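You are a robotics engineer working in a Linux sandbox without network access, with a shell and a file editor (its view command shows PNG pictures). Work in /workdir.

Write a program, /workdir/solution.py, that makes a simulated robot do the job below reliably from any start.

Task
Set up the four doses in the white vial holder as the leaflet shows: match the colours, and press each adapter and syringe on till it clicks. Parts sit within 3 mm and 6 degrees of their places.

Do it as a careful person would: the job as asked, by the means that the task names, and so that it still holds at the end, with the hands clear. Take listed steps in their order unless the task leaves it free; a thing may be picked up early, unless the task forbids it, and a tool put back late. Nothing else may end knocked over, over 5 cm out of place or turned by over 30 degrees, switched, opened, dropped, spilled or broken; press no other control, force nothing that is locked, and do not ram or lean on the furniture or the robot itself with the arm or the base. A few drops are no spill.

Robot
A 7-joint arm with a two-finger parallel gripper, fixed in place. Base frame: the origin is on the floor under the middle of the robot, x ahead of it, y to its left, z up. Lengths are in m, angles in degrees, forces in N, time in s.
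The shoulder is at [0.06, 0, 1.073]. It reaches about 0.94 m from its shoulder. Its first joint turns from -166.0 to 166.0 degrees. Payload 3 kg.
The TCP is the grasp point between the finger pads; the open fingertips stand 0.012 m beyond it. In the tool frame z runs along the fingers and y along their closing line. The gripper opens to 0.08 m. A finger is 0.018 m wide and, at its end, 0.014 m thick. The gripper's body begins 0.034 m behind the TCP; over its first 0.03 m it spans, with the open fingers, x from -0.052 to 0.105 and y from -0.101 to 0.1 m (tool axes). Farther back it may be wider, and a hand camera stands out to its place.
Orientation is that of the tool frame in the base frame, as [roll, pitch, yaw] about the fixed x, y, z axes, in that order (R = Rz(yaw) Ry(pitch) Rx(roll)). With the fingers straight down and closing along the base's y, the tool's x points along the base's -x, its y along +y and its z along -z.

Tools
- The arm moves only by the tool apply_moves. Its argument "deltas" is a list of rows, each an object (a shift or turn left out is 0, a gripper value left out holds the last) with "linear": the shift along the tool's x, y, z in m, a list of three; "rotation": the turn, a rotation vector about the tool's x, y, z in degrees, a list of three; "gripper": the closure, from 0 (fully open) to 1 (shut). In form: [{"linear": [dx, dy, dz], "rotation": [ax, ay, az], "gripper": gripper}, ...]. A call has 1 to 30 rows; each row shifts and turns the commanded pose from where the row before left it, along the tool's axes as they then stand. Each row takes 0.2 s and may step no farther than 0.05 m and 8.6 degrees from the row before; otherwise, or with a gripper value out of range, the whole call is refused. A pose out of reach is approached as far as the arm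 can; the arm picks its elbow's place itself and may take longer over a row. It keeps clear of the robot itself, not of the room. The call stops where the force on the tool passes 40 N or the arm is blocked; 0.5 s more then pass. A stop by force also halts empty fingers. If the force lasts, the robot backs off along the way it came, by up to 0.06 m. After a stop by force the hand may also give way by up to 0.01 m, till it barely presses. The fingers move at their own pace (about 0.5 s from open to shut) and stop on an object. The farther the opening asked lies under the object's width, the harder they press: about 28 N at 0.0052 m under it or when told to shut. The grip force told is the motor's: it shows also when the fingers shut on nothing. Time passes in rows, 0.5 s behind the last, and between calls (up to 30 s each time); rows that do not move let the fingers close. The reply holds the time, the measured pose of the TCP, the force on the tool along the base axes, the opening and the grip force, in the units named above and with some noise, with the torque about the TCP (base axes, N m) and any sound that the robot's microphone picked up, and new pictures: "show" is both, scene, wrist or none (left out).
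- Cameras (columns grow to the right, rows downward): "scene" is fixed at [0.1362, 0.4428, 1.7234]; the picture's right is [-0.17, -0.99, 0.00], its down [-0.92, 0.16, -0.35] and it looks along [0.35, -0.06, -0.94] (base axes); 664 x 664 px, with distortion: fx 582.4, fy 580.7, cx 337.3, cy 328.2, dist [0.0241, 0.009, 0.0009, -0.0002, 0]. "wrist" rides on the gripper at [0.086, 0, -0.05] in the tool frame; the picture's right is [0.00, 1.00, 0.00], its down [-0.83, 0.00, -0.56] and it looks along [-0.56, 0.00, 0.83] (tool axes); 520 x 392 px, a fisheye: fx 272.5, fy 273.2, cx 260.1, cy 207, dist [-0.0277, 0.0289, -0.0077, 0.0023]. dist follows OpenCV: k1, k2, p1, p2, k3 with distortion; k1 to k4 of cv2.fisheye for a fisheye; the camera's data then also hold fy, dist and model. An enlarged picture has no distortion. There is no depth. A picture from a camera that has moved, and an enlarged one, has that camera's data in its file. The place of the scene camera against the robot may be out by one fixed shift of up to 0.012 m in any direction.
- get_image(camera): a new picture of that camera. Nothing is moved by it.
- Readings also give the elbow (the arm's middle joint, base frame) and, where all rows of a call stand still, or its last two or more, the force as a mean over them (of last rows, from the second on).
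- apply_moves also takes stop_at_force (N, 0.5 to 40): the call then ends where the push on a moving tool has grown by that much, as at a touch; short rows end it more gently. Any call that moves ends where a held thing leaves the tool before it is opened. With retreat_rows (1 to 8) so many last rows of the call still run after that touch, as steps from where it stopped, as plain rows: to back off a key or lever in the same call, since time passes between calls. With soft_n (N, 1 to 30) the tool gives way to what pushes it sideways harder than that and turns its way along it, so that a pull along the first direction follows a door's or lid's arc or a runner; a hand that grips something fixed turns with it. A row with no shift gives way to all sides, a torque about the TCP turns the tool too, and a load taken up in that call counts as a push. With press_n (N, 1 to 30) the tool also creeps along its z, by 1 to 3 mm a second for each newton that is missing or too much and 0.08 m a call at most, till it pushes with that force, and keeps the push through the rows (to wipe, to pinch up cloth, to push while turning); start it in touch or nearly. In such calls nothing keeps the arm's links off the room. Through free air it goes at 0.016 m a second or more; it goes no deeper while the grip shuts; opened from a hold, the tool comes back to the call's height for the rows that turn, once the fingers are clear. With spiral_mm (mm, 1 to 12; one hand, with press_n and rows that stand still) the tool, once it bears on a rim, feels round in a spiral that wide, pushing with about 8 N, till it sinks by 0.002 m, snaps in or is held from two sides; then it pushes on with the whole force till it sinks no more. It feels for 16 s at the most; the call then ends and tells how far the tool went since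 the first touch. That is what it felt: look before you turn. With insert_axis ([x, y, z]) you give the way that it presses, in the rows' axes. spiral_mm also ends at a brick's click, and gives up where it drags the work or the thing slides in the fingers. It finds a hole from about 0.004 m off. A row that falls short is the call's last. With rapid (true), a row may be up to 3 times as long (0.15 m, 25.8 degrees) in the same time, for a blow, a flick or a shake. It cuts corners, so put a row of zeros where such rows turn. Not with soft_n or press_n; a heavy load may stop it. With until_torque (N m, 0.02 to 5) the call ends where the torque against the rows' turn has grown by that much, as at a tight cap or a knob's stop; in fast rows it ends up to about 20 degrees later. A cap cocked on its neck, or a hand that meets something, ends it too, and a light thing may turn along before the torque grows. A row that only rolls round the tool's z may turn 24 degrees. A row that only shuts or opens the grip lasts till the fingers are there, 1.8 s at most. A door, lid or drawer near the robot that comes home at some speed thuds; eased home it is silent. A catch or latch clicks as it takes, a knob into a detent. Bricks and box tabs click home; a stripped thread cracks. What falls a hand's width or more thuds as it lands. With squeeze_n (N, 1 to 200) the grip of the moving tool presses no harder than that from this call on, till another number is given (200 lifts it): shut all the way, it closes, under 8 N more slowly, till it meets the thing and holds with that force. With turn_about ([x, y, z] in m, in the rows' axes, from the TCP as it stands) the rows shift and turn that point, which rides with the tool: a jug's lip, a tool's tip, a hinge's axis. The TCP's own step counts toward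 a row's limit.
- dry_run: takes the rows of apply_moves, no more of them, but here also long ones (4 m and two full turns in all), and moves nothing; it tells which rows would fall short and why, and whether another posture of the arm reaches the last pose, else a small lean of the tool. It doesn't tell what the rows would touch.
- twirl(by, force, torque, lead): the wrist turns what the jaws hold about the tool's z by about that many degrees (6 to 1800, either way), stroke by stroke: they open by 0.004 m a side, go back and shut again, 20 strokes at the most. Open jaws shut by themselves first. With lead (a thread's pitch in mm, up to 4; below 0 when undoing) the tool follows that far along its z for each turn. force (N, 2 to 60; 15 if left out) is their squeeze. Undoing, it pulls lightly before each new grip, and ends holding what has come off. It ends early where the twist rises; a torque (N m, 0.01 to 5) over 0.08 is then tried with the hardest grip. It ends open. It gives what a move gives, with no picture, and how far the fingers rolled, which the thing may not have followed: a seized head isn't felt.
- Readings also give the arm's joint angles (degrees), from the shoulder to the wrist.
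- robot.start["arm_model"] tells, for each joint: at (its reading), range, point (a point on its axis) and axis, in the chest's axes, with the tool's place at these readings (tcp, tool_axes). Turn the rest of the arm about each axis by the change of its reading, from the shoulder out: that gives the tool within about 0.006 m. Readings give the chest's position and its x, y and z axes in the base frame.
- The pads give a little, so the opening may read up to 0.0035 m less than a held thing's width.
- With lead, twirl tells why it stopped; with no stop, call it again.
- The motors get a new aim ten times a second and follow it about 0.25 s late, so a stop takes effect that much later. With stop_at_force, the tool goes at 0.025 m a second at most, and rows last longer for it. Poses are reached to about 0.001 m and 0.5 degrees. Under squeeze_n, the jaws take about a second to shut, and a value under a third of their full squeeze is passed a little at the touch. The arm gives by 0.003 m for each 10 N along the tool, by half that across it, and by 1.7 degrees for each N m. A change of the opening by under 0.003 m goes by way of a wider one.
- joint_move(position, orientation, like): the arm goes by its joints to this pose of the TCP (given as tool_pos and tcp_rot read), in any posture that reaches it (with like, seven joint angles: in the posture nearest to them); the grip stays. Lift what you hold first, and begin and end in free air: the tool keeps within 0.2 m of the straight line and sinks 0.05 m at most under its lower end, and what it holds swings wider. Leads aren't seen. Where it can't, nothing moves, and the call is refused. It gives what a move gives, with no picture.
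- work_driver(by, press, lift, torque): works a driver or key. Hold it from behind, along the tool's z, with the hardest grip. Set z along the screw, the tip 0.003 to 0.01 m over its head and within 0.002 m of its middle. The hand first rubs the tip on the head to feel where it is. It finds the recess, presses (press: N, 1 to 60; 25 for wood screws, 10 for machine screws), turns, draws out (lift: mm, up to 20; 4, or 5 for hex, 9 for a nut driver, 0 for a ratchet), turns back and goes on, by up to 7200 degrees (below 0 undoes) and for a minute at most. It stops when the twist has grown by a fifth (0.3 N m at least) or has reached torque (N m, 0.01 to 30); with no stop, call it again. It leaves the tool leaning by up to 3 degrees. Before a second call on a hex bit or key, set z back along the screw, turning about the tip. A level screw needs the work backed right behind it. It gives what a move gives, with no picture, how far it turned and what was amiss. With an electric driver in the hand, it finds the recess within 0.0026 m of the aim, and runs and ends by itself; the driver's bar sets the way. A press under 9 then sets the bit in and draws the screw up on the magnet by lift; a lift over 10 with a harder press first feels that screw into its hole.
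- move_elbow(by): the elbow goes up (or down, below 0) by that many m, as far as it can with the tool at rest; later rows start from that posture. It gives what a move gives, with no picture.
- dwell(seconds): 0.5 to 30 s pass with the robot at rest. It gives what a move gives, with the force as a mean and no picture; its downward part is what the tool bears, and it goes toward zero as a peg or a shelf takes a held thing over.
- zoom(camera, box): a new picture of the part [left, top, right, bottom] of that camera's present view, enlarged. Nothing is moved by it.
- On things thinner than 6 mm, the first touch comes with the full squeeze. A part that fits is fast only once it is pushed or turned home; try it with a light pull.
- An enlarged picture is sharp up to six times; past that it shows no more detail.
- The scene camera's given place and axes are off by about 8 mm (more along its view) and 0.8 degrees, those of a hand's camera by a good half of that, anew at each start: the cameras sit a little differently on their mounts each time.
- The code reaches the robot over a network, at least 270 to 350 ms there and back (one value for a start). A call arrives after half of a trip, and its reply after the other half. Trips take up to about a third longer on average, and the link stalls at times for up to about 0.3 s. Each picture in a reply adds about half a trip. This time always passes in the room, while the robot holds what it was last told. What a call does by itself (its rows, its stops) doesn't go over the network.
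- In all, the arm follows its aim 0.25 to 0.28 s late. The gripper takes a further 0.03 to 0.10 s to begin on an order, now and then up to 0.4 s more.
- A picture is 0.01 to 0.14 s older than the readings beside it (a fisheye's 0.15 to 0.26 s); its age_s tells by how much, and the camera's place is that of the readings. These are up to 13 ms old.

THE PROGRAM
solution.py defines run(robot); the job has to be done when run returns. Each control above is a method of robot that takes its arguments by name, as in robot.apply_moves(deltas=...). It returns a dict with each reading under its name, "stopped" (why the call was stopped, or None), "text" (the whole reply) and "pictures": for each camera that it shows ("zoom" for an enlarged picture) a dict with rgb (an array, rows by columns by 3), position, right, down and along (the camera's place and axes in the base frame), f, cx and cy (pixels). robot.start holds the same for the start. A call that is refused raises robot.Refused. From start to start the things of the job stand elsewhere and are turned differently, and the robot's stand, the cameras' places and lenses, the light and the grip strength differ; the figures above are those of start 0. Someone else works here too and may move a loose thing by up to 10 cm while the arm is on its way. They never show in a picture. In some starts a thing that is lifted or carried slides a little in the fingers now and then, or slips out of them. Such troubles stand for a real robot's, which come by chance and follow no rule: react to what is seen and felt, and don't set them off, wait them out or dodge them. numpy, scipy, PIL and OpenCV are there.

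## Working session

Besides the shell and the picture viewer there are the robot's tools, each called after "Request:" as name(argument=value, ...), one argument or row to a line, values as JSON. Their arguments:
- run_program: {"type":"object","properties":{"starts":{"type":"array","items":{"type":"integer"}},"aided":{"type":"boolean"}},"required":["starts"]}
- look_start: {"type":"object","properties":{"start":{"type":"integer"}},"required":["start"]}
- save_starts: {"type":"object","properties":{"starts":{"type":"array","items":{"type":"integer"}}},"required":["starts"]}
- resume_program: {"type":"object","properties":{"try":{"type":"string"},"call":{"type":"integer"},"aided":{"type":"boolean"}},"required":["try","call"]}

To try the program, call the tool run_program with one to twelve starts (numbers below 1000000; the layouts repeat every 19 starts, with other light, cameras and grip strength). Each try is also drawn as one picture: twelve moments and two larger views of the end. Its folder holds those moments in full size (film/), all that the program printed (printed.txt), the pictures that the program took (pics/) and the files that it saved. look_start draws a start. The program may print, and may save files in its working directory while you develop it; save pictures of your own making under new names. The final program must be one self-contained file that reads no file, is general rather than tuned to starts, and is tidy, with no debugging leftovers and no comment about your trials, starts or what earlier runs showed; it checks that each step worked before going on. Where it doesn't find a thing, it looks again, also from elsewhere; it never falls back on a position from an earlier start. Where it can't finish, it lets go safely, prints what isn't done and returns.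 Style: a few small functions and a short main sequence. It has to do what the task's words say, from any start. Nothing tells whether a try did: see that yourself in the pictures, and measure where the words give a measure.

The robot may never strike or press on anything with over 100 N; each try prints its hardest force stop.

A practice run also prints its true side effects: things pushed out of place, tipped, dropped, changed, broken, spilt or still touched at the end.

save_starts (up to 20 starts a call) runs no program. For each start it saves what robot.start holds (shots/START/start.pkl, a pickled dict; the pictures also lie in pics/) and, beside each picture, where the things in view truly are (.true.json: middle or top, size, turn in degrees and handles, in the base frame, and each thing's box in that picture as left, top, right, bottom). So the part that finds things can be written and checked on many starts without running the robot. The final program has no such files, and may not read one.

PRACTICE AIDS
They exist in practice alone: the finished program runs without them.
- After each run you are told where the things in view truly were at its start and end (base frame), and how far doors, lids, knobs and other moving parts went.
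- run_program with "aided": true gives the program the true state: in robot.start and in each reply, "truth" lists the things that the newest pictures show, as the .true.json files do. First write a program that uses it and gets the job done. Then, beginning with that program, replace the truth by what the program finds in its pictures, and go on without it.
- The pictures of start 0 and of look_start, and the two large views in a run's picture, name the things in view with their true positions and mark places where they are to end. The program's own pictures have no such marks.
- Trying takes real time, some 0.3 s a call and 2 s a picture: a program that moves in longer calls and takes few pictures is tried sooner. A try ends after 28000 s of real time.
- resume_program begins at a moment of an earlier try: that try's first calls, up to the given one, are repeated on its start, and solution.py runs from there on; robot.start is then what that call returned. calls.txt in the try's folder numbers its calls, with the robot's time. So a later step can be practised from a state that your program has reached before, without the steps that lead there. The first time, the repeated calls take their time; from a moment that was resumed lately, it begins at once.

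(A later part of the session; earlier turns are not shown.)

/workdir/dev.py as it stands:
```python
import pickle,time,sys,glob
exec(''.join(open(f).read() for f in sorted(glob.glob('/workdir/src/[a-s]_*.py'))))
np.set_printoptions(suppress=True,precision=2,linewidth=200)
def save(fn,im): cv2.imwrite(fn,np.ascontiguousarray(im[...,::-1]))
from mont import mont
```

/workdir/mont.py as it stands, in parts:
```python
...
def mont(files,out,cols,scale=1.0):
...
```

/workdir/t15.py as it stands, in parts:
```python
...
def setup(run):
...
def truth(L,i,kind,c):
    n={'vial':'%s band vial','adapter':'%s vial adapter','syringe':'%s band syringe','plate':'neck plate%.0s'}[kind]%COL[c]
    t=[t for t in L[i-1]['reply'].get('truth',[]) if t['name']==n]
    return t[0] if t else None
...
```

Request:
run_program(
  starts=[49,50,51,52,54,55],
  aided=true,
)

```text
start 49: the program ran to its end; ended at 820 s after 405 calls; force stops 0; side effects: none; picture: runs/022_start49/film.png
truly, at the start (base frame, m): neck plate middle [0.463, 0.535, 0.746], turned -43.0 degrees; blue band vial middle [0.345, 0.773, 0.775], turned -1.0 degrees; red band vial middle [0.12, 0.555, 0.775], turned 93.0 degrees; green band vial middle [0.238, 0.48, 0.775], turned -51.0 degrees; yellow band vial middle [0.094, 0.475, 0.775], turned -179.0 degrees; blue vial adapter middle [0.275, 0.677, 0.757], turned 34.0 degrees; blue band syringe middle [0.619, 0.401, 0.811], turned -47.0 degrees; red vial adapter middle [0.351, 0.414, 0.757], turned -93.0 degrees; red band syringe middle [0.539, 0.325, 0.811], turned -47.0 degrees; green vial adapter middle [0.251, 0.6, 0.757], turned -75.0 degrees; green band syringe middle [0.58, 0.363, 0.811], turned -47.0 degrees; yellow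 vial adapter middle [0.391, 0.261, 0.757], turned -55.0 degrees; yellow band syringe middle [0.497, 0.286, 0.811], turned -47.0 degrees; red tape gun middle [0.097, 0.732, 0.769], turned 55.0 degrees
truly, at the end (base frame, m): neck plate middle [0.387, 0.472, 0.799], turned 135.0 degrees; blue band vial middle [0.321, 0.537, 0.781], turned 39.0 degrees; red band vial middle [0.364, 0.494, 0.781], turned 91.0 degrees; green band vial middle [0.408, 0.45, 0.781], turned -51.0 degrees; yellow band vial middle [0.451, 0.406, 0.781], turned 32.0 degrees; blue vial adapter middle [0.321, 0.538, 0.824], turned 33.0 degrees; blue band syringe middle [0.182, 0.644, 0.749], turned 82.0 degrees; red vial adapter middle [0.364, 0.494, 0.824], turned -95.0 degrees; red band syringe middle [0.364, 0.494, 0.897], turned -45.0 degrees; green vial adapter middle [0.408, 0.45, 0.824], turned -76.0 degrees; green band syringe middle [0.408, 0.45, 0.897], turned -45.0 degrees; yellow vial adapter middle [0.452, 0.406, 0.824], turned -50.0 degrees; yellow band syringe middle [0.452, 0.406, 0.897], turned -44.0 degrees; red tape gun middle [0.097, 0.732, 0.769], turned 55.0 degrees
truly, parts that move: left spill locker door turns from 0 (shut) to 105 (open) degrees: 0 at the start, 0 to 0 on the way, 0 at the end; brown ward carton right top flap turns from 90 (shut) to 0 (open) degrees: -0 at the start, -0 to -0 on the way, -0 at the end; brown ward carton right bottom flap turns from 90 (shut) to 0 (open) degrees: -0 at the start, -0 to -0 on the way, -0 at the end; brown ward carton right wall turns from 90 (shut) to 0 (open) degrees: 2 at the start, 2 to 2 on the way, 2 at the end
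Trouble with the neck plate: it is not in the fingers.
Setting again: the syringe of dose 1
Trouble with the syringe of dose 1: it was not found.
Trouble with the syringe of dose 1: it was not found.
Trouble with the syringe of dose 1: it was not found.
Trouble with the syringe of dose 1: it was not found.
Trouble with the syringe of dose 1: it was not found.
Trouble with the syringe of dose 1: it was not found.
Stopped: the syringe of dose 1 could not be set. Not done: the syringe of dose 1

start 50: the program ran to its end; ended at 683 s after 356 calls; force stops 0; side effects: none; picture: runs/022_start50/film.png
truly, at the start (base frame, m): neck plate middle [0.461, 0.671, 0.746], turned -58.0 degrees; blue band vial middle [0.224, 0.765, 0.775], turned 139.0 degrees; red band vial middle [0.353, 0.44, 0.775], turned 21.0 degrees; green band vial middle [0.318, 0.809, 0.775], turned 88.0 degrees; yellow band vial middle [0.131, 0.699, 0.775], turned 134.0 degrees; blue vial adapter middle [0.168, 0.603, 0.757], turned 38.0 degrees; blue band syringe middle [0.585, 0.502, 0.811], turned -45.0 degrees; red vial adapter middle [0.412, 0.345, 0.757], turned -127.0 degrees; red band syringe middle [0.507, 0.423, 0.811], turned -45.0 degrees; green vial adapter middle [0.208, 0.487, 0.757], turned 55.0 degrees; green band syringe middle [0.547, 0.462, 0.811], turned -45.0 degrees; yellow vial adapter middle [0.274, 0.518, 0.757], turned 76.0 degrees; yellow band syringe middle [0.466, 0.382, 0.811], turned -45.0 degrees; syringe stand middle [0.525, 0.442, 0.76], turned -45.0 degrees
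truly, at the end (base frame, m): neck plate middle [0.351, 0.578, 0.799], turned -45.0 degrees; blue band vial middle [0.285, 0.643, 0.781], turned 140.0 degrees; red band vial middle [0.329, 0.6, 0.781], turned 21.0 degrees; green band vial middle [0.373, 0.556, 0.781], turned 38.0 degrees; yellow band vial middle [0.417, 0.512, 0.781], turned 136.0 degrees; blue vial adapter middle [0.285, 0.643, 0.824], turned 48.0 degrees; blue band syringe middle [0.286, 0.643, 0.897], turned -45.0 degrees; red vial adapter middle [0.329, 0.6, 0.824], turned -126.0 degrees; red band syringe middle [0.329, 0.6, 0.897], turned -44.0 degrees; green vial adapter middle [0.373, 0.556, 0.824], turned 55.0 degrees; green band syringe middle [0.373, 0.556, 0.897], turned -44.0 degrees; yellow vial adapter middle [0.417, 0.512, 0.824], turned 75.0 degrees; yellow band syringe middle [0.417, 0.512, 0.897], turned -45.0 degrees; syringe stand middle [0.526, 0.442, 0.76], turned -45.0 degrees
truly, parts that move: left spill locker door turns from 0 (shut) to 105 (open) degrees: 0 at the start, 0 to 0 on the way, 0 at the end; brown ward carton right wall turns from 90 (shut) to 0 (open) degrees: 2 at the start, 2 to 2 on the way, 2 at the end; brown ward carton right bottom flap turns from 90 (shut) to 0 (open) degrees: -0 at the start, -0 to -0 on the way, -0 at the end
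Trouble with the neck plate: it slipped out.
All four doses are set up.

start 51: the program ran to its end; ended at 597 s after 316 calls; force stops 0; side effects: none; picture: runs/022_start51/film.png
truly, at the start (base frame, m): neck plate middle [0.428, 0.452, 0.746], turned -43.0 degrees; blue band vial middle [0.116, 0.476, 0.775], turned 68.0 degrees; red band vial middle [0.073, 0.417, 0.775], turned 145.0 degrees; green band vial middle [0.263, 0.597, 0.775], turned 19.0 degrees; yellow band vial middle [0.188, 0.316, 0.775], turned 132.0 degrees; blue vial adapter middle [0.147, 0.396, 0.757], turned -102.0 degrees; blue band syringe middle [0.56, 0.288, 0.811], turned -39.0 degrees; red vial adapter middle [0.373, 0.242, 0.757], turned -42.0 degrees; red band syringe middle [0.491, 0.201, 0.811], turned -39.0 degrees; green vial adapter middle [0.333, 0.303, 0.757], turned -178.0 degrees; green band syringe middle [0.527, 0.245, 0.811], turned -39.0 degrees; yellow vial adapter middle [0.292, 0.166, 0.757], turned -85.0 degrees; yellow band syringe middle [0.455, 0.157, 0.811], turned -39.0 degrees; red tape gun middle [0.062, 0.626, 0.769], turned 55.0 degrees
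truly, at the end (base frame, m): neck plate middle [0.352, 0.366, 0.799], turned -45.0 degrees; blue band vial middle [0.286, 0.432, 0.781], turned 69.0 degrees; red band vial middle [0.33, 0.388, 0.781], turned 145.0 degrees; green band vial middle [0.373, 0.344, 0.781], turned 20.0 degrees; yellow band vial middle [0.416, 0.3, 0.781], turned 93.0 degrees; blue vial adapter middle [0.286, 0.432, 0.824], turned -100.0 degrees; blue band syringe middle [0.287, 0.432, 0.897], turned -45.0 degrees; red vial adapter middle [0.33, 0.387, 0.824], turned -41.0 degrees; red band syringe middle [0.33, 0.387, 0.897], turned -44.0 degrees; green vial adapter middle [0.373, 0.344, 0.824], turned -177.0 degrees; green band syringe middle [0.374, 0.344, 0.897], turned -44.0 degrees; yellow vial adapter middle [0.416, 0.3, 0.824], turned -42.0 degrees; yellow band syringe middle [0.417, 0.3, 0.897], turned -45.0 degrees; syringe stand middle [0.508, 0.223, 0.76], turned -39.0 degrees; dose leaflet middle [0.556, 0.558, 0.873], turned -47.0 degrees
truly, parts that move: left spill locker door turns from 0 (shut) to 105 (open) degrees: 0 at the start, 0 to 0 on the way, 0 at the end; brown ward carton right wall turns from 90 (shut) to 0 (open) degrees: 2 at the start, 2 to 2 on the way, 2 at the end; brown ward carton right bottom flap turns from 90 (shut) to 0 (open) degrees: -0 at the start, -0 to -0 on the way, -0 at the end
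All four doses are set up.

start 52: the program ran to its end; ended at 653 s after 326 calls; force stops 0; side effects: none; picture: runs/022_start52/film.png
truly, at the start (base frame, m): neck plate middle [0.532, 0.605, 0.746], turned -42.0 degrees; blue band vial middle [0.284, 0.327, 0.775], turned -1.0 degrees; red band vial middle [0.262, 0.426, 0.775], turned 131.0 degrees; green band vial middle [0.308, 0.712, 0.775], turned 108.0 degrees; yellow band vial middle [0.205, 0.625, 0.775], turned 69.0 degrees; blue vial adapter middle [0.461, 0.351, 0.757], turned 105.0 degrees; blue band syringe middle [0.58, 0.368, 0.811], turned -41.0 degrees; red vial adapter middle [0.308, 0.497, 0.757], turned 48.0 degrees; red band syringe middle [0.509, 0.284, 0.811], turned -41.0 degrees; green vial adapter middle [0.263, 0.575, 0.757], turned 172.0 degrees; green band syringe middle [0.546, 0.326, 0.811], turned -41.0 degrees; yellow vial adapter middle [0.157, 0.572, 0.757], turned -17.0 degrees; yellow band syringe middle [0.471, 0.241, 0.811], turned -41.0 degrees; red tape gun middle [0.132, 0.767, 0.769], turned 55.0 degrees
truly, at the end (base frame, m): neck plate middle [0.422, 0.508, 0.799], turned -45.0 degrees; blue band vial middle [0.356, 0.572, 0.781], turned 75.0 degrees; red band vial middle [0.4, 0.529, 0.781], turned 129.0 degrees; green band vial middle [0.444, 0.485, 0.781], turned 105.0 degrees; yellow band vial middle [0.487, 0.442, 0.781], turned -71.0 degrees; blue vial adapter middle [0.356, 0.572, 0.824], turned 102.0 degrees; blue band syringe middle [0.356, 0.573, 0.897], turned -45.0 degrees; red vial adapter middle [0.4, 0.529, 0.824], turned 48.0 degrees; red band syringe middle [0.4, 0.529, 0.897], turned -45.0 degrees; green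 vial adapter middle [0.444, 0.485, 0.824], turned 171.0 degrees; green band syringe middle [0.444, 0.486, 0.897], turned -45.0 degrees; yellow vial adapter middle [0.487, 0.442, 0.824], turned -25.0 degrees; yellow band syringe middle [0.488, 0.442, 0.897], turned -45.0 degrees; syringe stand middle [0.526, 0.305, 0.76], turned -41.0 degrees
truly, parts that move: left spill locker door turns from 0 (shut) to 105 (open) degrees: 0 at the start, 0 to 0 on the way, 0 at the end; brown ward carton right top flap turns from 90 (shut) to 0 (open) degrees: -0 at the start, -0 to -0 on the way, -0 at the end; brown ward carton right wall turns from 90 (shut) to 0 (open) degrees: 2 at the start, 2 to 2 on the way, 2 at the end; brown ward carton right bottom flap turns from 90 (shut) to 0 (open) degrees: -0 at the start, -0 to -0 on the way, -0 at the end
Trouble with the vial of dose 1: it is no longer where it was seen.
All four doses are set up.

start 54: the program ran to its end; ended at 612 s after 309 calls; force stops 0; side effects: none; picture: runs/022_start54/film.png
truly, at the start (base frame, m): neck plate middle [0.371, 0.565, 0.746], turned -45.0 degrees; blue band vial middle [0.002, 0.483, 0.775], turned 74.0 degrees; red band vial middle [0.069, 0.558, 0.775], turned -19.0 degrees; green band vial middle [0.169, 0.62, 0.775], turned -25.0 degrees; yellow band vial middle [0.144, 0.338, 0.775], turned -105.0 degrees; blue vial adapter middle [0.262, 0.397, 0.757], turned -54.0 degrees; blue band syringe middle [0.51, 0.387, 0.811], turned -42.0 degrees; red vial adapter middle [0.227, 0.465, 0.757], turned -7.0 degrees; red band syringe middle [0.436, 0.305, 0.811], turned -42.0 degrees; green vial adapter middle [0.12, 0.423, 0.757], turned 141.0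 degrees; green band syringe middle [0.474, 0.346, 0.811], turned -42.0 degrees; yellow vial adapter middle [0.323, 0.338, 0.757], turned 166.0 degrees; yellow band syringe middle [0.397, 0.263, 0.811], turned -42.0 degrees; syringe stand middle [0.453, 0.325, 0.76], turned -42.0 degrees
truly, at the end (base frame, m): neck plate middle [0.316, 0.472, 0.799], turned -45.0 degrees; blue band vial middle [0.25, 0.538, 0.781], turned 74.0 degrees; red band vial middle [0.294, 0.494, 0.781], turned -21.0 degrees; green band vial middle [0.338, 0.451, 0.781], turned -25.0 degrees; yellow band vial middle [0.381, 0.406, 0.781], turned 105.0 degrees; blue vial adapter middle [0.25, 0.538, 0.824], turned -55.0 degrees; blue band syringe middle [0.25, 0.538, 0.897], turned -45.0 degrees; red vial adapter middle [0.294, 0.494, 0.824], turned -10.0 degrees; red band syringe middle [0.294, 0.494, 0.897], turned -44.0 degrees; green vial adapter middle [0.338, 0.451, 0.824], turned 142.0 degrees; green band syringe middle [0.339, 0.451, 0.897], turned -45.0 degrees; yellow vial adapter middle [0.381, 0.406, 0.824], turned 155.0 degrees; yellow band syringe middle [0.382, 0.405, 0.897], turned -45.0 degrees; syringe stand middle [0.454, 0.325, 0.76], turned -42.0 degrees; dose leaflet middle [0.442, 0.738, 0.873], turned -43.0 degrees
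truly, parts that move: left spill locker door turns from 0 (shut) to 105 (open) degrees: 0 at the start, 0 to 0 on the way, 0 at the end; brown ward carton right bottom flap turns from 90 (shut) to 0 (open) degrees: -0 at the start, -0 to -0 on the way, -0 at the end; brown ward carton right wall turns from 90 (shut) to 0 (open) degrees: 2 at the start, 2 to 2 on the way, 2 at the end
All four doses are set up.

start 55: the program ran to its end; ended at 594 s after 309 calls; force stops 0; side effects: none; picture: runs/022_start55/film.png
truly, at the start (base frame, m): neck plate middle [0.427, 0.453, 0.746], turned -43.0 degrees; blue band vial middle [0.243, 0.53, 0.775], turned 133.0 degrees; red band vial middle [0.121, 0.487, 0.775], turned -74.0 degrees; green band vial middle [0.274, 0.6, 0.775], turned -180.0 degrees; yellow band vial middle [0.2, 0.468, 0.775], turned -37.0 degrees; blue vial adapter middle [0.277, 0.315, 0.757], turned 31.0 degrees; blue band syringe middle [0.559, 0.29, 0.811], turned -41.0 degrees; red vial adapter middle [0.293, 0.253, 0.757], turned 180.0 degrees; red band syringe middle [0.488, 0.205, 0.811], turned -41.0 degrees; green vial adapter middle [0.211, 0.279, 0.757], turned -127.0 degrees; green band syringe middle [0.525, 0.247, 0.811], turned -41.0 degrees; yellow vial adapter middle [0.193, 0.391, 0.757], turned 58.0 degrees; yellow band syringe middle [0.45, 0.162, 0.811], turned -41.0 degrees; dose leaflet middle [0.499, 0.635, 0.873], turned -53.0 degrees; red tape gun middle [0.062, 0.626, 0.769], turned 55.0 degrees
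truly, at the end (base frame, m): neck plate middle [0.351, 0.366, 0.799], turned -45.0 degrees; blue band vial middle [0.285, 0.431, 0.781], turned 137.0 degrees; red band vial middle [0.329, 0.388, 0.781], turned -75.0 degrees; green band vial middle [0.372, 0.344, 0.781], turned -180.0 degrees; yellow band vial middle [0.417, 0.3, 0.781], turned 173.0 degrees; blue vial adapter middle [0.285, 0.431, 0.824], turned 32.0 degrees; blue band syringe middle [0.285, 0.431, 0.897], turned -45.0 degrees; red vial adapter middle [0.329, 0.388, 0.824], turned 179.0 degrees; red band syringe middle [0.33, 0.388, 0.897], turned -45.0 degrees; green vial adapter middle [0.373, 0.344, 0.824], turned -128.0 degrees; green band syringe middle [0.373, 0.344, 0.897], turned -45.0 degrees; yellow vial adapter middle [0.417, 0.3, 0.824], turned 99.0 degrees; yellow band syringe middle [0.418, 0.3, 0.897], turned -45.0 degrees; syringe stand middle [0.505, 0.226, 0.76], turned -40.0 degrees
truly, parts that move: left spill locker door turns from 0 (shut) to 105 (open) degrees: 0 at the start, 0 to 0 on the way, 0 at the end; brown ward carton right wall turns from 90 (shut) to 0 (open) degrees: 2 at the start, 2 to 2 on the way, 2 at the end; brown ward carton right bottom flap turns from 90 (shut) to 0 (open) degrees: -0 at the start, -0 to -0 on the way, -0 at the end
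All four doses are set up.
```

```bash
cd /workdir; python3 rep.py runs/022_start*; grep -n "syringe 0" -A12 runs/022_start49/notes.txt | head -60; cat t31.py
```

```text
022_start49 BAD ['blue band syringe 229mm 90deg'] worst [np.float64(228.9), 90] calls 405 t 819.6
   [107] neck plate moved [36. 37.  0.] tilt 0 (last seen 106)
   [252] blue band syringe moved [-125.   71. -120.] tilt 93 (last seen 251)
   [253] blue band syringe moved [ 4. 16. -6.] tilt 90 (last seen 252)
   [114] TROUBLE plate None it is not in the fingers
   [246]   held 0.0106 0.8200 [42.9 -1.6  4.7] tilt -18.8
   [251]   held 0.0106 0.8900 [-46.6   1.3  -2.1] tilt 19.1
   [314] NOTE amiss [Part(kind='syringe', colour=0)]
   [328] TROUBLE syringe 0 it was not found
   [343] TROUBLE syringe 0 it was not found
   [358] TROUBLE syringe 0 it was not found
   [373] TROUBLE syringe 0 it was not found
   [388] TROUBLE syringe 0 it was not found
   [403] TROUBLE syringe 0 it was not found
022_start50 OK worst [np.float64(0.7), 1] calls 356 t 682.7
   [136] neck plate moved [  5.   6. -10.] tilt 0 (last seen 135)
   [136] STOP stopped in row 9: the held thing left the tool; the commanded pose is now the measured one
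   [136] TROUBLE plate None it slipped out
   extra presses 2
022_start51 OK worst [np.float64(1.9), 1] calls 316 t 597.1
   extra presses 2
022_start52 OK worst [np.float64(1.4), 1] calls 326 t 652.4
   [25] blue band vial moved [79. 19.  0.] tilt 0 (last seen 24)
   [26] blue band vial moved [15.  4.  0.] tilt 0 (last seen 25)
   [26] TROUBLE vial 0 it is no longer where it was seen
   [91]   held 0.0194 0.9900 [-0.   0.  -5.1] tilt 0.1
   [201]   held 0.0145 0.9200 [3.6 0.5 1.4] tilt -6.9
   extra presses 1
022_start54 OK worst [np.float64(1.4), 1] calls 309 t 611.6
   extra presses 1
022_start55 OK worst [np.float64(1.3), 1] calls 309 t 593.6
   [36]   held 0.0189 0.9900 [ 0.  -0.  -4.8] tilt -0.0
   extra presses 1
11:[24]   stock syringe 0 [0.89, 0.36]
12-[24]   stock syringe 1 [0.88, 0.38]
13-[24]   stock syringe 2 [0.88, 0.34]
14-[24]   stock syringe 3 [0.9, 0.35]
15-[24] pick vial 0 -50 -10 0 0.0191
16-[26]   hover 0.9333 [ 1.4 -0.9  0.4] 0.7000
17-[33]   held 0.0193 0.9600 [ 0.7  0.5 -0.5] tilt -0.6
18-[34]   weight [0.12, -0.17, -0.35]
19-[34]   carry -10 0.0211
20-[36]   held 0.0193 0.9500 [-0.1 -0.  -0. ] tilt 0.0
21-[39]   over [-0.5  0.8]
22-[41]   held 0.0193 0.9800 [ 0.5 -0.2  0. ] tilt -0.5
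23-[41]   pressed [ 0.2 -0.1 -0.2] 0.2000 []
--
64:[130]   stock syringe 0 [0.85, 0.26]
65-[130]   stock syringe 1 [0.86, 0.42]
66-[130]   stock syringe 2 [0.85, 0.32]
67-[130]   stock syringe 3 [0.89, 0.42]
68-[132] plate 0.9620 [498.5 572.2 740. ] -42.6201 [ 0.7 -0.3  0. ]
69-[132]   across 0.0086
70-[140]   held 0.0509 0.8700 [ 0.4 -0.4 -0.1] tilt 0.1
71-[141]   weight [-0.01, -0.07, -1.29]
72-[141]   carry 0 0.0143
73-[143]   held 0.0509 0.8500 [ 0.3  0.  -0.2] tilt 0.1
74-[146]   over [-0.4 -0.8]
75-[148]   held 0.0509 0.7400 [-0.1  0.   0. ] tilt 0.3
76-[148]   pressed [ 0.2 -0.3 -0.4] 0.3000 []
--
118:[234] pick syringe 0 -2 0 0 0.0020
119-[236]   hover 0.7708 [ 3.   0.1 -0. ] 0.2000
120-[243]   held 0.0106 0.9400 [ 1.6  0.2 -0.4] tilt -0.9
121-[244]   weight [0.21, 0.03, -0.1]
122-[244]   carry 0 0.0883
123-[246]   again 0.3438 0.8235
124-[246]   held 0.0106 0.8200 [42.9 -1.6  4.7] tilt -18.8
125-[249]   over [ 0.2 -0.1]
126-[251]   again 0.1912 0.8854
127-[251]   held 0.0106 0.8900 [-46.6   1.3  -2.1] tilt 19.1
128-[251]   pressed [-47.8   2.2 -18.3] 19.7000 []
129-[253] pick syringe 1 -2 0 0 0.0060
130-[255]   hover 0.7917 [-0.6 -1.3 -0.3] 1.5000
--
156:[314]   seated syringe 0 0.1500 [-0.3  4.2 -2. ] 1.4000
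157-[314]   seated syringe 1 0.7400 [-0.6  0.1 -0.3] 0.1000
158-[314]   seated syringe 2 0.7800 [-0.5  1.  -0.3] 0.3000
159-[314]   seated syringe 3 0.5500 [-0.2  0.8 -0.3] 0.2000
160-[314] NOTE amiss [Part(kind='syringe', colour=0)]
161:[328]   stock syringe 0 [0.25, 0.31]
162:[328] TROUBLE syringe 0 it was not found
163:[343]   stock syringe 0 [0.27, 0.31]
164:[343] TROUBLE syringe 0 it was not found
165:[358]   stock syringe 0 [0.36, 0.31]
166:[358] TROUBLE syringe 0 it was not found
167:[373]   stock syringe 0 [0.32, 0.3]
168:[373] TROUBLE syringe 0 it was not found
169:[388]   stock syringe 0 [0.32, 0.34]
170:[388] TROUBLE syringe 0 it was not found
171:[403]   stock syringe 0 [0.28, 0.32]
172:[403] TROUBLE syringe 0 it was not found
from dev import *
L=pickle.load(open(sys.argv[1]+'/log.pkl','rb'))
for i in range(int(sys.argv[2])-1,min(len(L),int(sys.argv[3]))):
    l=L[i];r=l['reply']
    if 'tool_pos' in r:
        print(i+1,len(l['arguments'].get('deltas',[])),l['arguments'].get('stop_at_force',''),'aim',(l.get('after',l['aim'])[:3,3]*1000).round(1),'pos',np.array(r['tool_pos'])*1000,r['tcp_rot'][:2],'F',r['force'],r['grip_width'],r['grasp_force'],(r['stopped'] or '')[:60],r.get('heard',''))
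```

View /workdir/runs/022_start49/film.png

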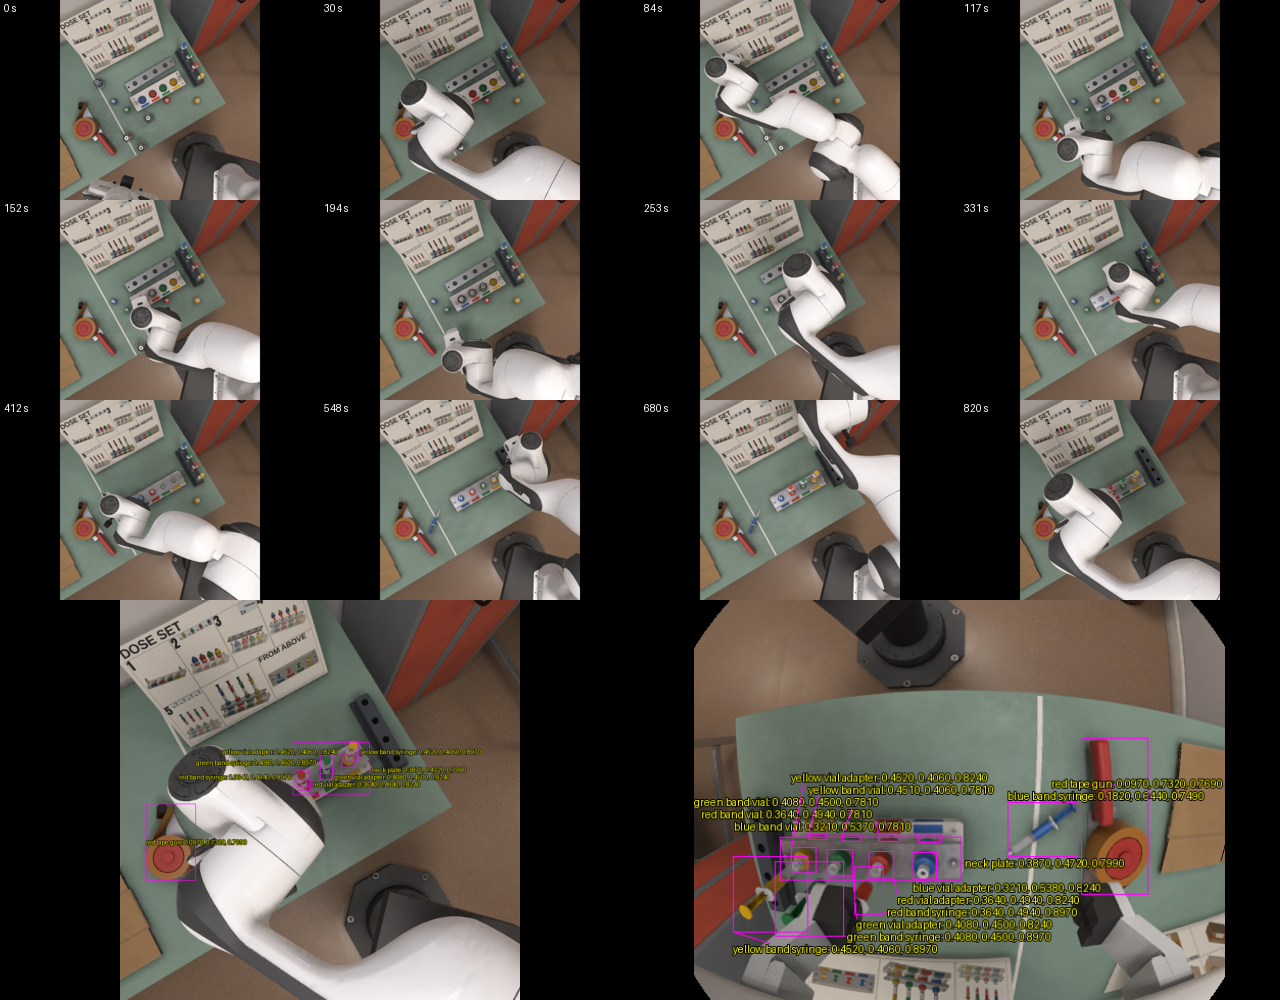

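```bash
cd /workdir; python3 t31.py runs/022_start49 234 253; cat t22.py; cat > t41.py <<'E'
from t22 import *
L,lens,H=setup('runs/022_start49')
for i in (243,244,245,246,249,251): print(i,truth(L,i,'syringe',0))
ims=[L[i-1]['reply']['pictures']['zoom']['rgb'] for i in (243,246,251)]
mont(ims,'tmp/m.png',3,1)
E
python3 t41.py
```

```text
235 15  aim [615.5 401.6 905. ] pos [615.5 401.7 906.2] [-180.0, 0.0] F [-0.7, 0.0, -0.3] 0.06 0.0  
237 3  aim [618.8 401.5 890. ] pos [619.5 402.2 890.4] [-179.9, 0.0] F [-0.2, 0.1, 0.5] 0.0281 0.1  
238 3 5 aim [618.8 401.5 882.3] pos [618.3 402.  882.6] [-180.0, 0.0] F [-0.2, 0.0, -0.4] 0.0281 0.0  
239 3 5 aim [618.8 401.5 874.3] pos [618.6 402.2 872.8] [-179.9, 0.0] F [0.0, -0.3, -0.3] 0.0281 0.1  
240 2 5 aim [618.8 401.5 866. ] pos [619.  401.1 867.1] [-180.0, 0.0] F [0.3, -0.2, -0.3] 0.0281 0.1  
241 6 4 aim [618.8 401.5 855. ] pos [618.7 401.1 854.5] [-180.0, 0.0] F [-0.9, -0.1, -0.4] 0.0281 0.0  
242 1  aim [618.8 401.5 855. ] pos [618.7 401.  854.7] [-179.9, -0.1] F [-0.2, 0.4, -0.2] 0.0106 22.7  
244 9  aim [618.8 401.5 905. ] pos [618.1 401.9 905.6] [-179.9, 0.0] F [0.2, -0.1, -0.8] 0.0106 22.9  
245 24  aim [320.8 537.3 968.2] pos [320.8 537.6 967.8] [179.6, 0.8] F [-0.4, -0.1, 0.3] 0.0106 22.9  
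247 3 5 aim [317.4 542.6 964.1] pos [317.3 542.8 964.1] [179.6, 19.8] F [0.2, 0.6, 0.1] 0.0106 22.4  
248 1 5 aim [317.4 542.6 960.4] pos [317.8 542.3 960.4] [179.6, 19.7] F [-0.7, 0.8, -0.3] 0.0106 22.9  
249 1 5 aim [317.4 542.6 956.6] pos [317.6 542.5 957. ] [179.6, 19.7] F [-0.6, 1.1, -0.8] 0.0106 23.0  
250 11 12 aim [317.4 542.6 928.6] pos [317.1 543.3 928.2] [179.9, 20.1] F [0.2, 0.9, 0.0] 0.0106 22.8  
252 1  aim [317.4 542.6 928.6] pos [317.1 543.3 928.2] [179.9, 20.1] F [0.0, -0.1, 0.1] 0.0285 0.0  
253 3  aim [317.4 542.6 968.6] pos [316.8 543.  969.2] [179.9, 20.1] F [0.3, -0.5, 1.0] 0.0285 0.0  
from t15 import *
def over(v,part,T):
    im=v.data['rgb'][...,::-1].copy()
    for _,o in outlines(v,part,T):
        for p in v.project(put(T,o[:,:3])):
            if abs(p).max()<2000: cv2.circle(im,(int(p[0]*16),int(p[1]*16)),20,(255,0,255),-1,cv2.LINE_AA,4)
    return im
if __name__=='__main__':
  L,lens,H=setup('runs/015_start0')
  for kind,c,calls in (('vial',1,[26,29,32,35]),('adapter',0,[50,53,56,59,62,65]),('adapter',2,[68,71,74,77]),('syringe',3,[86,89,93,96,118])):
    for i in calls:
        v=zoom(L,i,lens);t=truth(L,i,kind,c);part=Part(kind,c)
        T0=pose((*t['centre'][:2],TABLE+KINDS[kind].stands),yaw_of(v.tool))
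        t0=time.time()
        s,T=fit_part(v,part,shifted(T0,(0.002,0.002,0)),UPRIGHT);s2,T2=fit_part(v,part,shifted(T0,(0.002,0.002,0)),IN_HAND)
        print(kind,i,round(s,2),T[:3,3]*1000,round(s2,2),(inv(T)@T2)[:3,3]*1000,round(tilt_of(T2),1),round(time.time()-t0,2))
  L,lens,H=setup('runs/012_start15');ims=[]
  for i in (78,83,87,95,99):
    v=zoom(L,i,lens);t=truth(L,i,'plate',0)
    T0=pose(np.array(t['centre'])-0.0065*UP,t['yaw'])
    for d in (0,0.003,-0.003):
        s,T=fit_part(v,PLATE,T0@pose((d,0,0)),FLAT if i<80 else [0.003,0.001,0.003,0.005,0.05,0.02],(0.005,0.003,0.002,0.001))
        print(i,round(s,2),(inv(T0)@T)[:3,3]*1000,round(tilt_of(T),2),round(yaw_of(inv(T0)@T),2),(inv(v.tool)@T)[:3,3]*1000)
    ims.append(over(v,PLATE,T))
  mont(ims,'tmp/m.png',3,1)
243 {'name': 'blue band syringe', 'centre': [0.619, 0.401, 0.811], 'size': [0.028, 0.018, 0.13], 'yaw': -47.0, 'tilt': 0, 'foot_top_z': [0.746, 0.876]}
244 {'name': 'blue band syringe', 'centre': [0.618, 0.402, 0.849], 'size': [0.028, 0.018, 0.13], 'yaw': -44.0, 'tilt': 0, 'foot_top_z': [0.784, 0.914]}
245 {'name': 'blue band syringe', 'centre': [0.32, 0.538, 0.911], 'size': [0.028, 0.018, 0.13], 'yaw': -42.0, 'tilt': 1, 'foot_top_z': [0.846, 0.976]}
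246 {'name': 'blue band syringe', 'centre': [0.32, 0.538, 0.911], 'size': [0.028, 0.018, 0.13], 'yaw': -42.0, 'tilt': 1, 'foot_top_z': [0.846, 0.976]}
249 {'name': 'blue band syringe', 'centre': [0.304, 0.556, 0.904], 'size': [0.028, 0.018, 0.13], 'yaw': -42.0, 'tilt': 20, 'foot_top_z': [0.838, 0.97]}
251 {'name': 'blue band syringe', 'centre': [0.303, 0.557, 0.875], 'size': [0.028, 0.018, 0.13], 'yaw': -42.0, 'tilt': 20, 'foot_top_z': [0.81, 0.941]}
```

View /workdir/tmp/m.png

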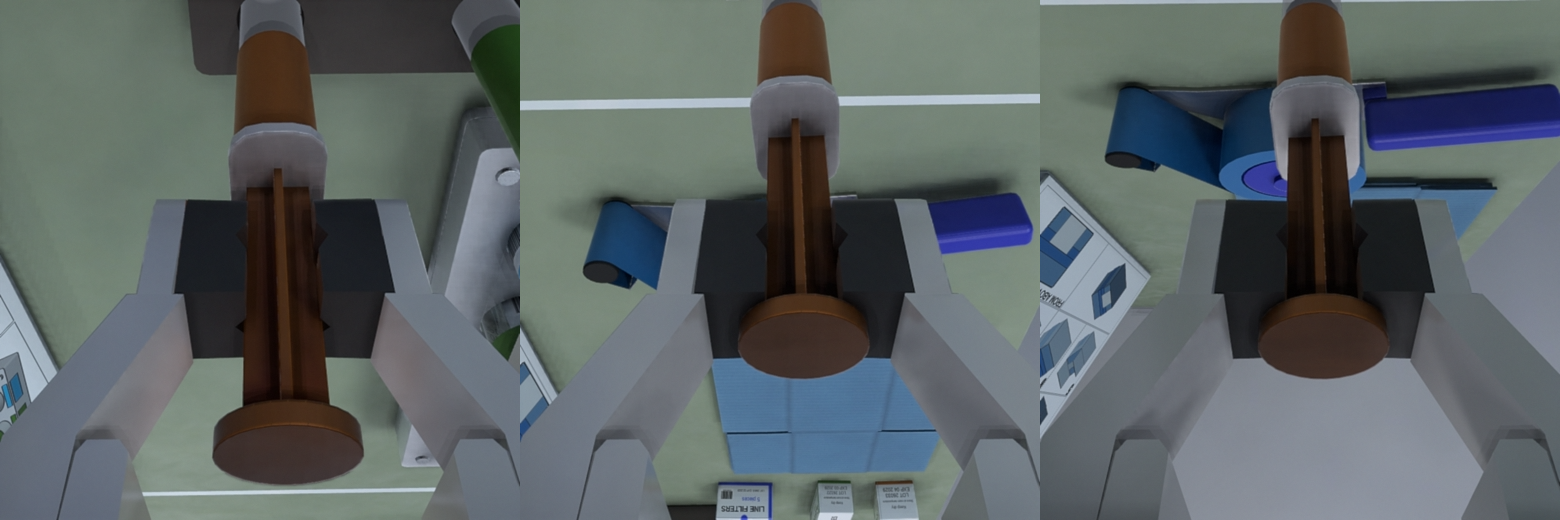

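```bash
cd /workdir; cat > t42.py <<'E'
import re,sys,numpy as np,collections
R=collections.defaultdict(list)
for run in sys.argv[1:]:
    kind=None;lines=open(run+'/notes.txt').read().splitlines()
    for k,ln in enumerate(lines):
        m=re.search(r'\] pick (\w+)',ln)
        if m: kind=m[1]
        if re.search(r'\] plate ',ln): kind='plate'
        m=re.search(r'pressed \[(.*?)\] (\S+) (.*)',ln)
        if m:
            v=np.array(m[1].split(),float);again=k+1<len(lines) and ' held ' in lines[k+1]
            R[kind,again].append((np.hypot(*v[:2]),v[2],float(m[2]),'snap' in m[3],run[5:]))
for k in sorted(R):
    a=np.array([r[:4] for r in R[k]],float)
    print(k,len(a),'lat',np.percentile(a[:,0],[50,95,100]).round(1),'z',np.percentile(a[:,1],[0,5,50,95,100]).round(1),'tilt',np.percentile(a[:,2],[50,95,100]).round(1),'snap',a[:,3].mean().round(2))
    if not k[1]: print('    ',[(round(r[0],1),r[1],r[2],r[4]) for r in R[k] if r[0]>2.5 or r[2]>4 or abs(r[1])>2])
E
python3 t42.py runs/01[7-9]_start* runs/022_start* | sed 's/np.float64//g'; grep -h "seated" runs/022_start*/notes.txt | awk '{print $3,$5,$NF}' | sort | awk '{k=$1; if(!(k in n)){mn[k]=$2;mx[k]=$3}; n[k]++; if($3>mx[k])mx[k]=$3} END{for(k in n)print k,n[k],"min share",mn[k],"max tilt",mx[k]}'; grep -h "seated plate" runs/022_start*/notes.txt; grep -h "seated vial" runs/022_start*/notes.txt | sort -k5 | head -8;  grep -h "seated syr" runs/022_start*/notes.txt | sort -k5 | head -8; grep -h "seated ada" runs/022_start*/notes.txt | sort -k5 | head -4
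```

```text
('adapter', False) 95 lat [0.9 1.9 2.2] z [-1.4 -1.1 -0.5  0.2  0.7] tilt [2.  4.5 6.5] snap 1.0
     [((1.3), (-1.4), 4.6, '017_start1'), ((1.5), (-0.3), 4.8, '017_start6'), ((1.3), (-0.6), 4.5, '017_start6'), ((0.4), (-0.1), 4.6, '018_start8'), ((1.0), (0.2), 4.5, '022_start49'), ((0.0), (0.3), 6.5, '022_start52')]
('plate', False) 41 lat [0.4 1.2 2.2] z [-0.6 -0.6 -0.1  0.6  2.7] tilt [0.2 0.5 0.6] snap 0.0
     [((0.4), (2.7), 0.2, '019_start17')]
('plate', True) 5 lat [0.6 1.8 2. ] z [ 4.4  5.3 10.5 11.5 11.7] tilt [0.5 0.7 0.7] snap 0.0
('syringe', False) 92 lat [ 0.7  1.4 47.9] z [-18.3  -0.8  -0.5  -0.2   3.5] tilt [ 0.3  0.6 19.7] snap 0.99
     [((0.5), (3.5), 0.4, '017_start4'), ((47.9), (-18.3), 19.7, '022_start49')]
('syringe', True) 1 lat [1.9 1.9 1.9] z [7.2 7.2 7.2 7.2 7.2] tilt [1. 1. 1.] snap 0.0
('vial', False) 112 lat [0.6 1.1 1.7] z [-0.6 -0.4 -0.1  0.4  1.2] tilt [0.4 0.7 1.1] snap 0.0
     []
('vial', True) 2 lat [1. 1. 1.] z [14.7 14.7 14.8 14.9 14.9] tilt [0.4 0.7 0.7] snap 0.0
plate 6 min share 0.6500 max tilt 0.5000
syringe 24 min share 0.1500 max tilt 1.8000
adapter 24 min share 0.7000 max tilt 3.7000
vial 24 min share 0.6300 max tilt 2.5000
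[154]   seated plate None 0.7100 [-0.4  0.4 -0.5] 0.3000
[195]   seated plate None 0.7200 [ 0.6  0.2 -0.4] 0.2000
[155]   seated plate None 0.7200 [ 0.8  0.5 -0.1] 0.3000
[165]   seated plate None 0.7400 [-0.2  0.8  0.1] 0.4000
[148]   seated plate None 0.7300 [ 0.5 -0.  -0.4] 0.5000
[148]   seated plate None 0.6500 [ 0.1  0.  -0.4] 0.3000
[111]   seated vial 3 0.6300 [0.9 1.4 0.9] 2.2000
[104]   seated vial 3 0.7200 [-0.1  1.6  0.2] 1.4000
[104]   seated vial 3 0.7300 [0.9 0.3 0.9] 1.2000
[121]   seated vial 3 0.7500 [0.3 1.4 0.3] 1.2000
[111]   seated vial 2 0.7600 [0.6 1.5 0.4] 2.5000
[104]   seated vial 3 0.7800 [ 0.3 -0.   0.1] 1.2000
[104]   seated vial 3 0.7800 [1.2 0.6 0.2] 1.2000
[104]   seated vial 2 0.8200 [0.3 1.3 0.1] 1.9000
[314]   seated syringe 0 0.1500 [-0.3  4.2 -2. ] 1.4000
[315]   seated syringe 3 0.5100 [-0.4 -0.4  0.7] 1.8000
[308]   seated syringe 0 0.5300 [-0.5  0.7 -0.3] 0.3000
[325]   seated syringe 3 0.5300 [0.2 0.2 0.7] 0.4000
[314]   seated syringe 3 0.5500 [-0.2  0.8 -0.3] 0.2000
[308]   seated syringe 3 0.5700 [ 1.   0.4 -0.2] 0.8000
[315]   seated syringe 0 0.5800 [ 0.2  1.9 -0.3] 0.4000
[308]   seated syringe 3 0.5800 [ 0.3  1.1 -0. ] 0.4000
[275]   seated adapter 3 0.7000 [ 0.5  0.7 -1.1] 1.2000
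[234]   seated adapter 3 0.7600 [-0.5  0.7 -0.4] 1.4000
[235]   seated adapter 0 0.7700 [ 0.4 -0.1 -0.2] 0.7000
[228]   seated adapter 3 0.7800 [ 0.2 -0.3 -0.4] 1.0000
```

```bash
cd /workdir; grep -h "pick adapter\|along\|parking\|across" runs/022_start5*/notes.txt | awk '{print}' | grep -v " 0 0 0.0[1-9]" | head -60
```

```text
[106]   across -0.0049
[106]   along 0.0150 -103 0 [-0.   0.  17.5]
[115]   parking [  0.  127.6   0. ] 0.0050
[126]   across 0.0044
[153]   across -0.0013
[153]   along 0.0120 -89 0 [ 0.  -0.  17.5]
[162]   parking [  0.  129.8   0. ] 0.0038
[173]   across 0.0124
[214] pick adapter 1 -90 -10 0 0.0089
[113]   across -0.0067
[113]   along 0.0143 -87 10 [-0.   2.1 17.3]
[122]   parking [ -0.  109.6   0. ] -0.0060
[133]   across 0.0119
[174] pick adapter 1 -50 -10 0 0.0051
[193] pick adapter 2 -90 -10 0 0.0054
[212] pick adapter 3 -90 10 0 0.0500
[123]   across 0.0022
[123]   along 0.0227 -87 0 [-0.   0.  17.5]
[132]   parking [ 62. 137.   0.] 0.0120
[143]   across 0.0142
[165] pick adapter 0 -160 -10 8 0.0039
[106]   across -0.0078
[106]   along 0.0101 -90 10 [-0.   2.1 17.3]
[115]   parking [  0. 105.   0.] -0.0056
[126]   across 0.0129
[167] pick adapter 1 -90 0 0 0.0056
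[205] pick adapter 3 -120 -10 0 0.0069
[106]   across -0.0064
[106]   along 0.0143 -88 10 [-0.   2.1 17.3]
[115]   parking [-62.  114.4   0. ] -0.0046
[126]   across 0.0127
```

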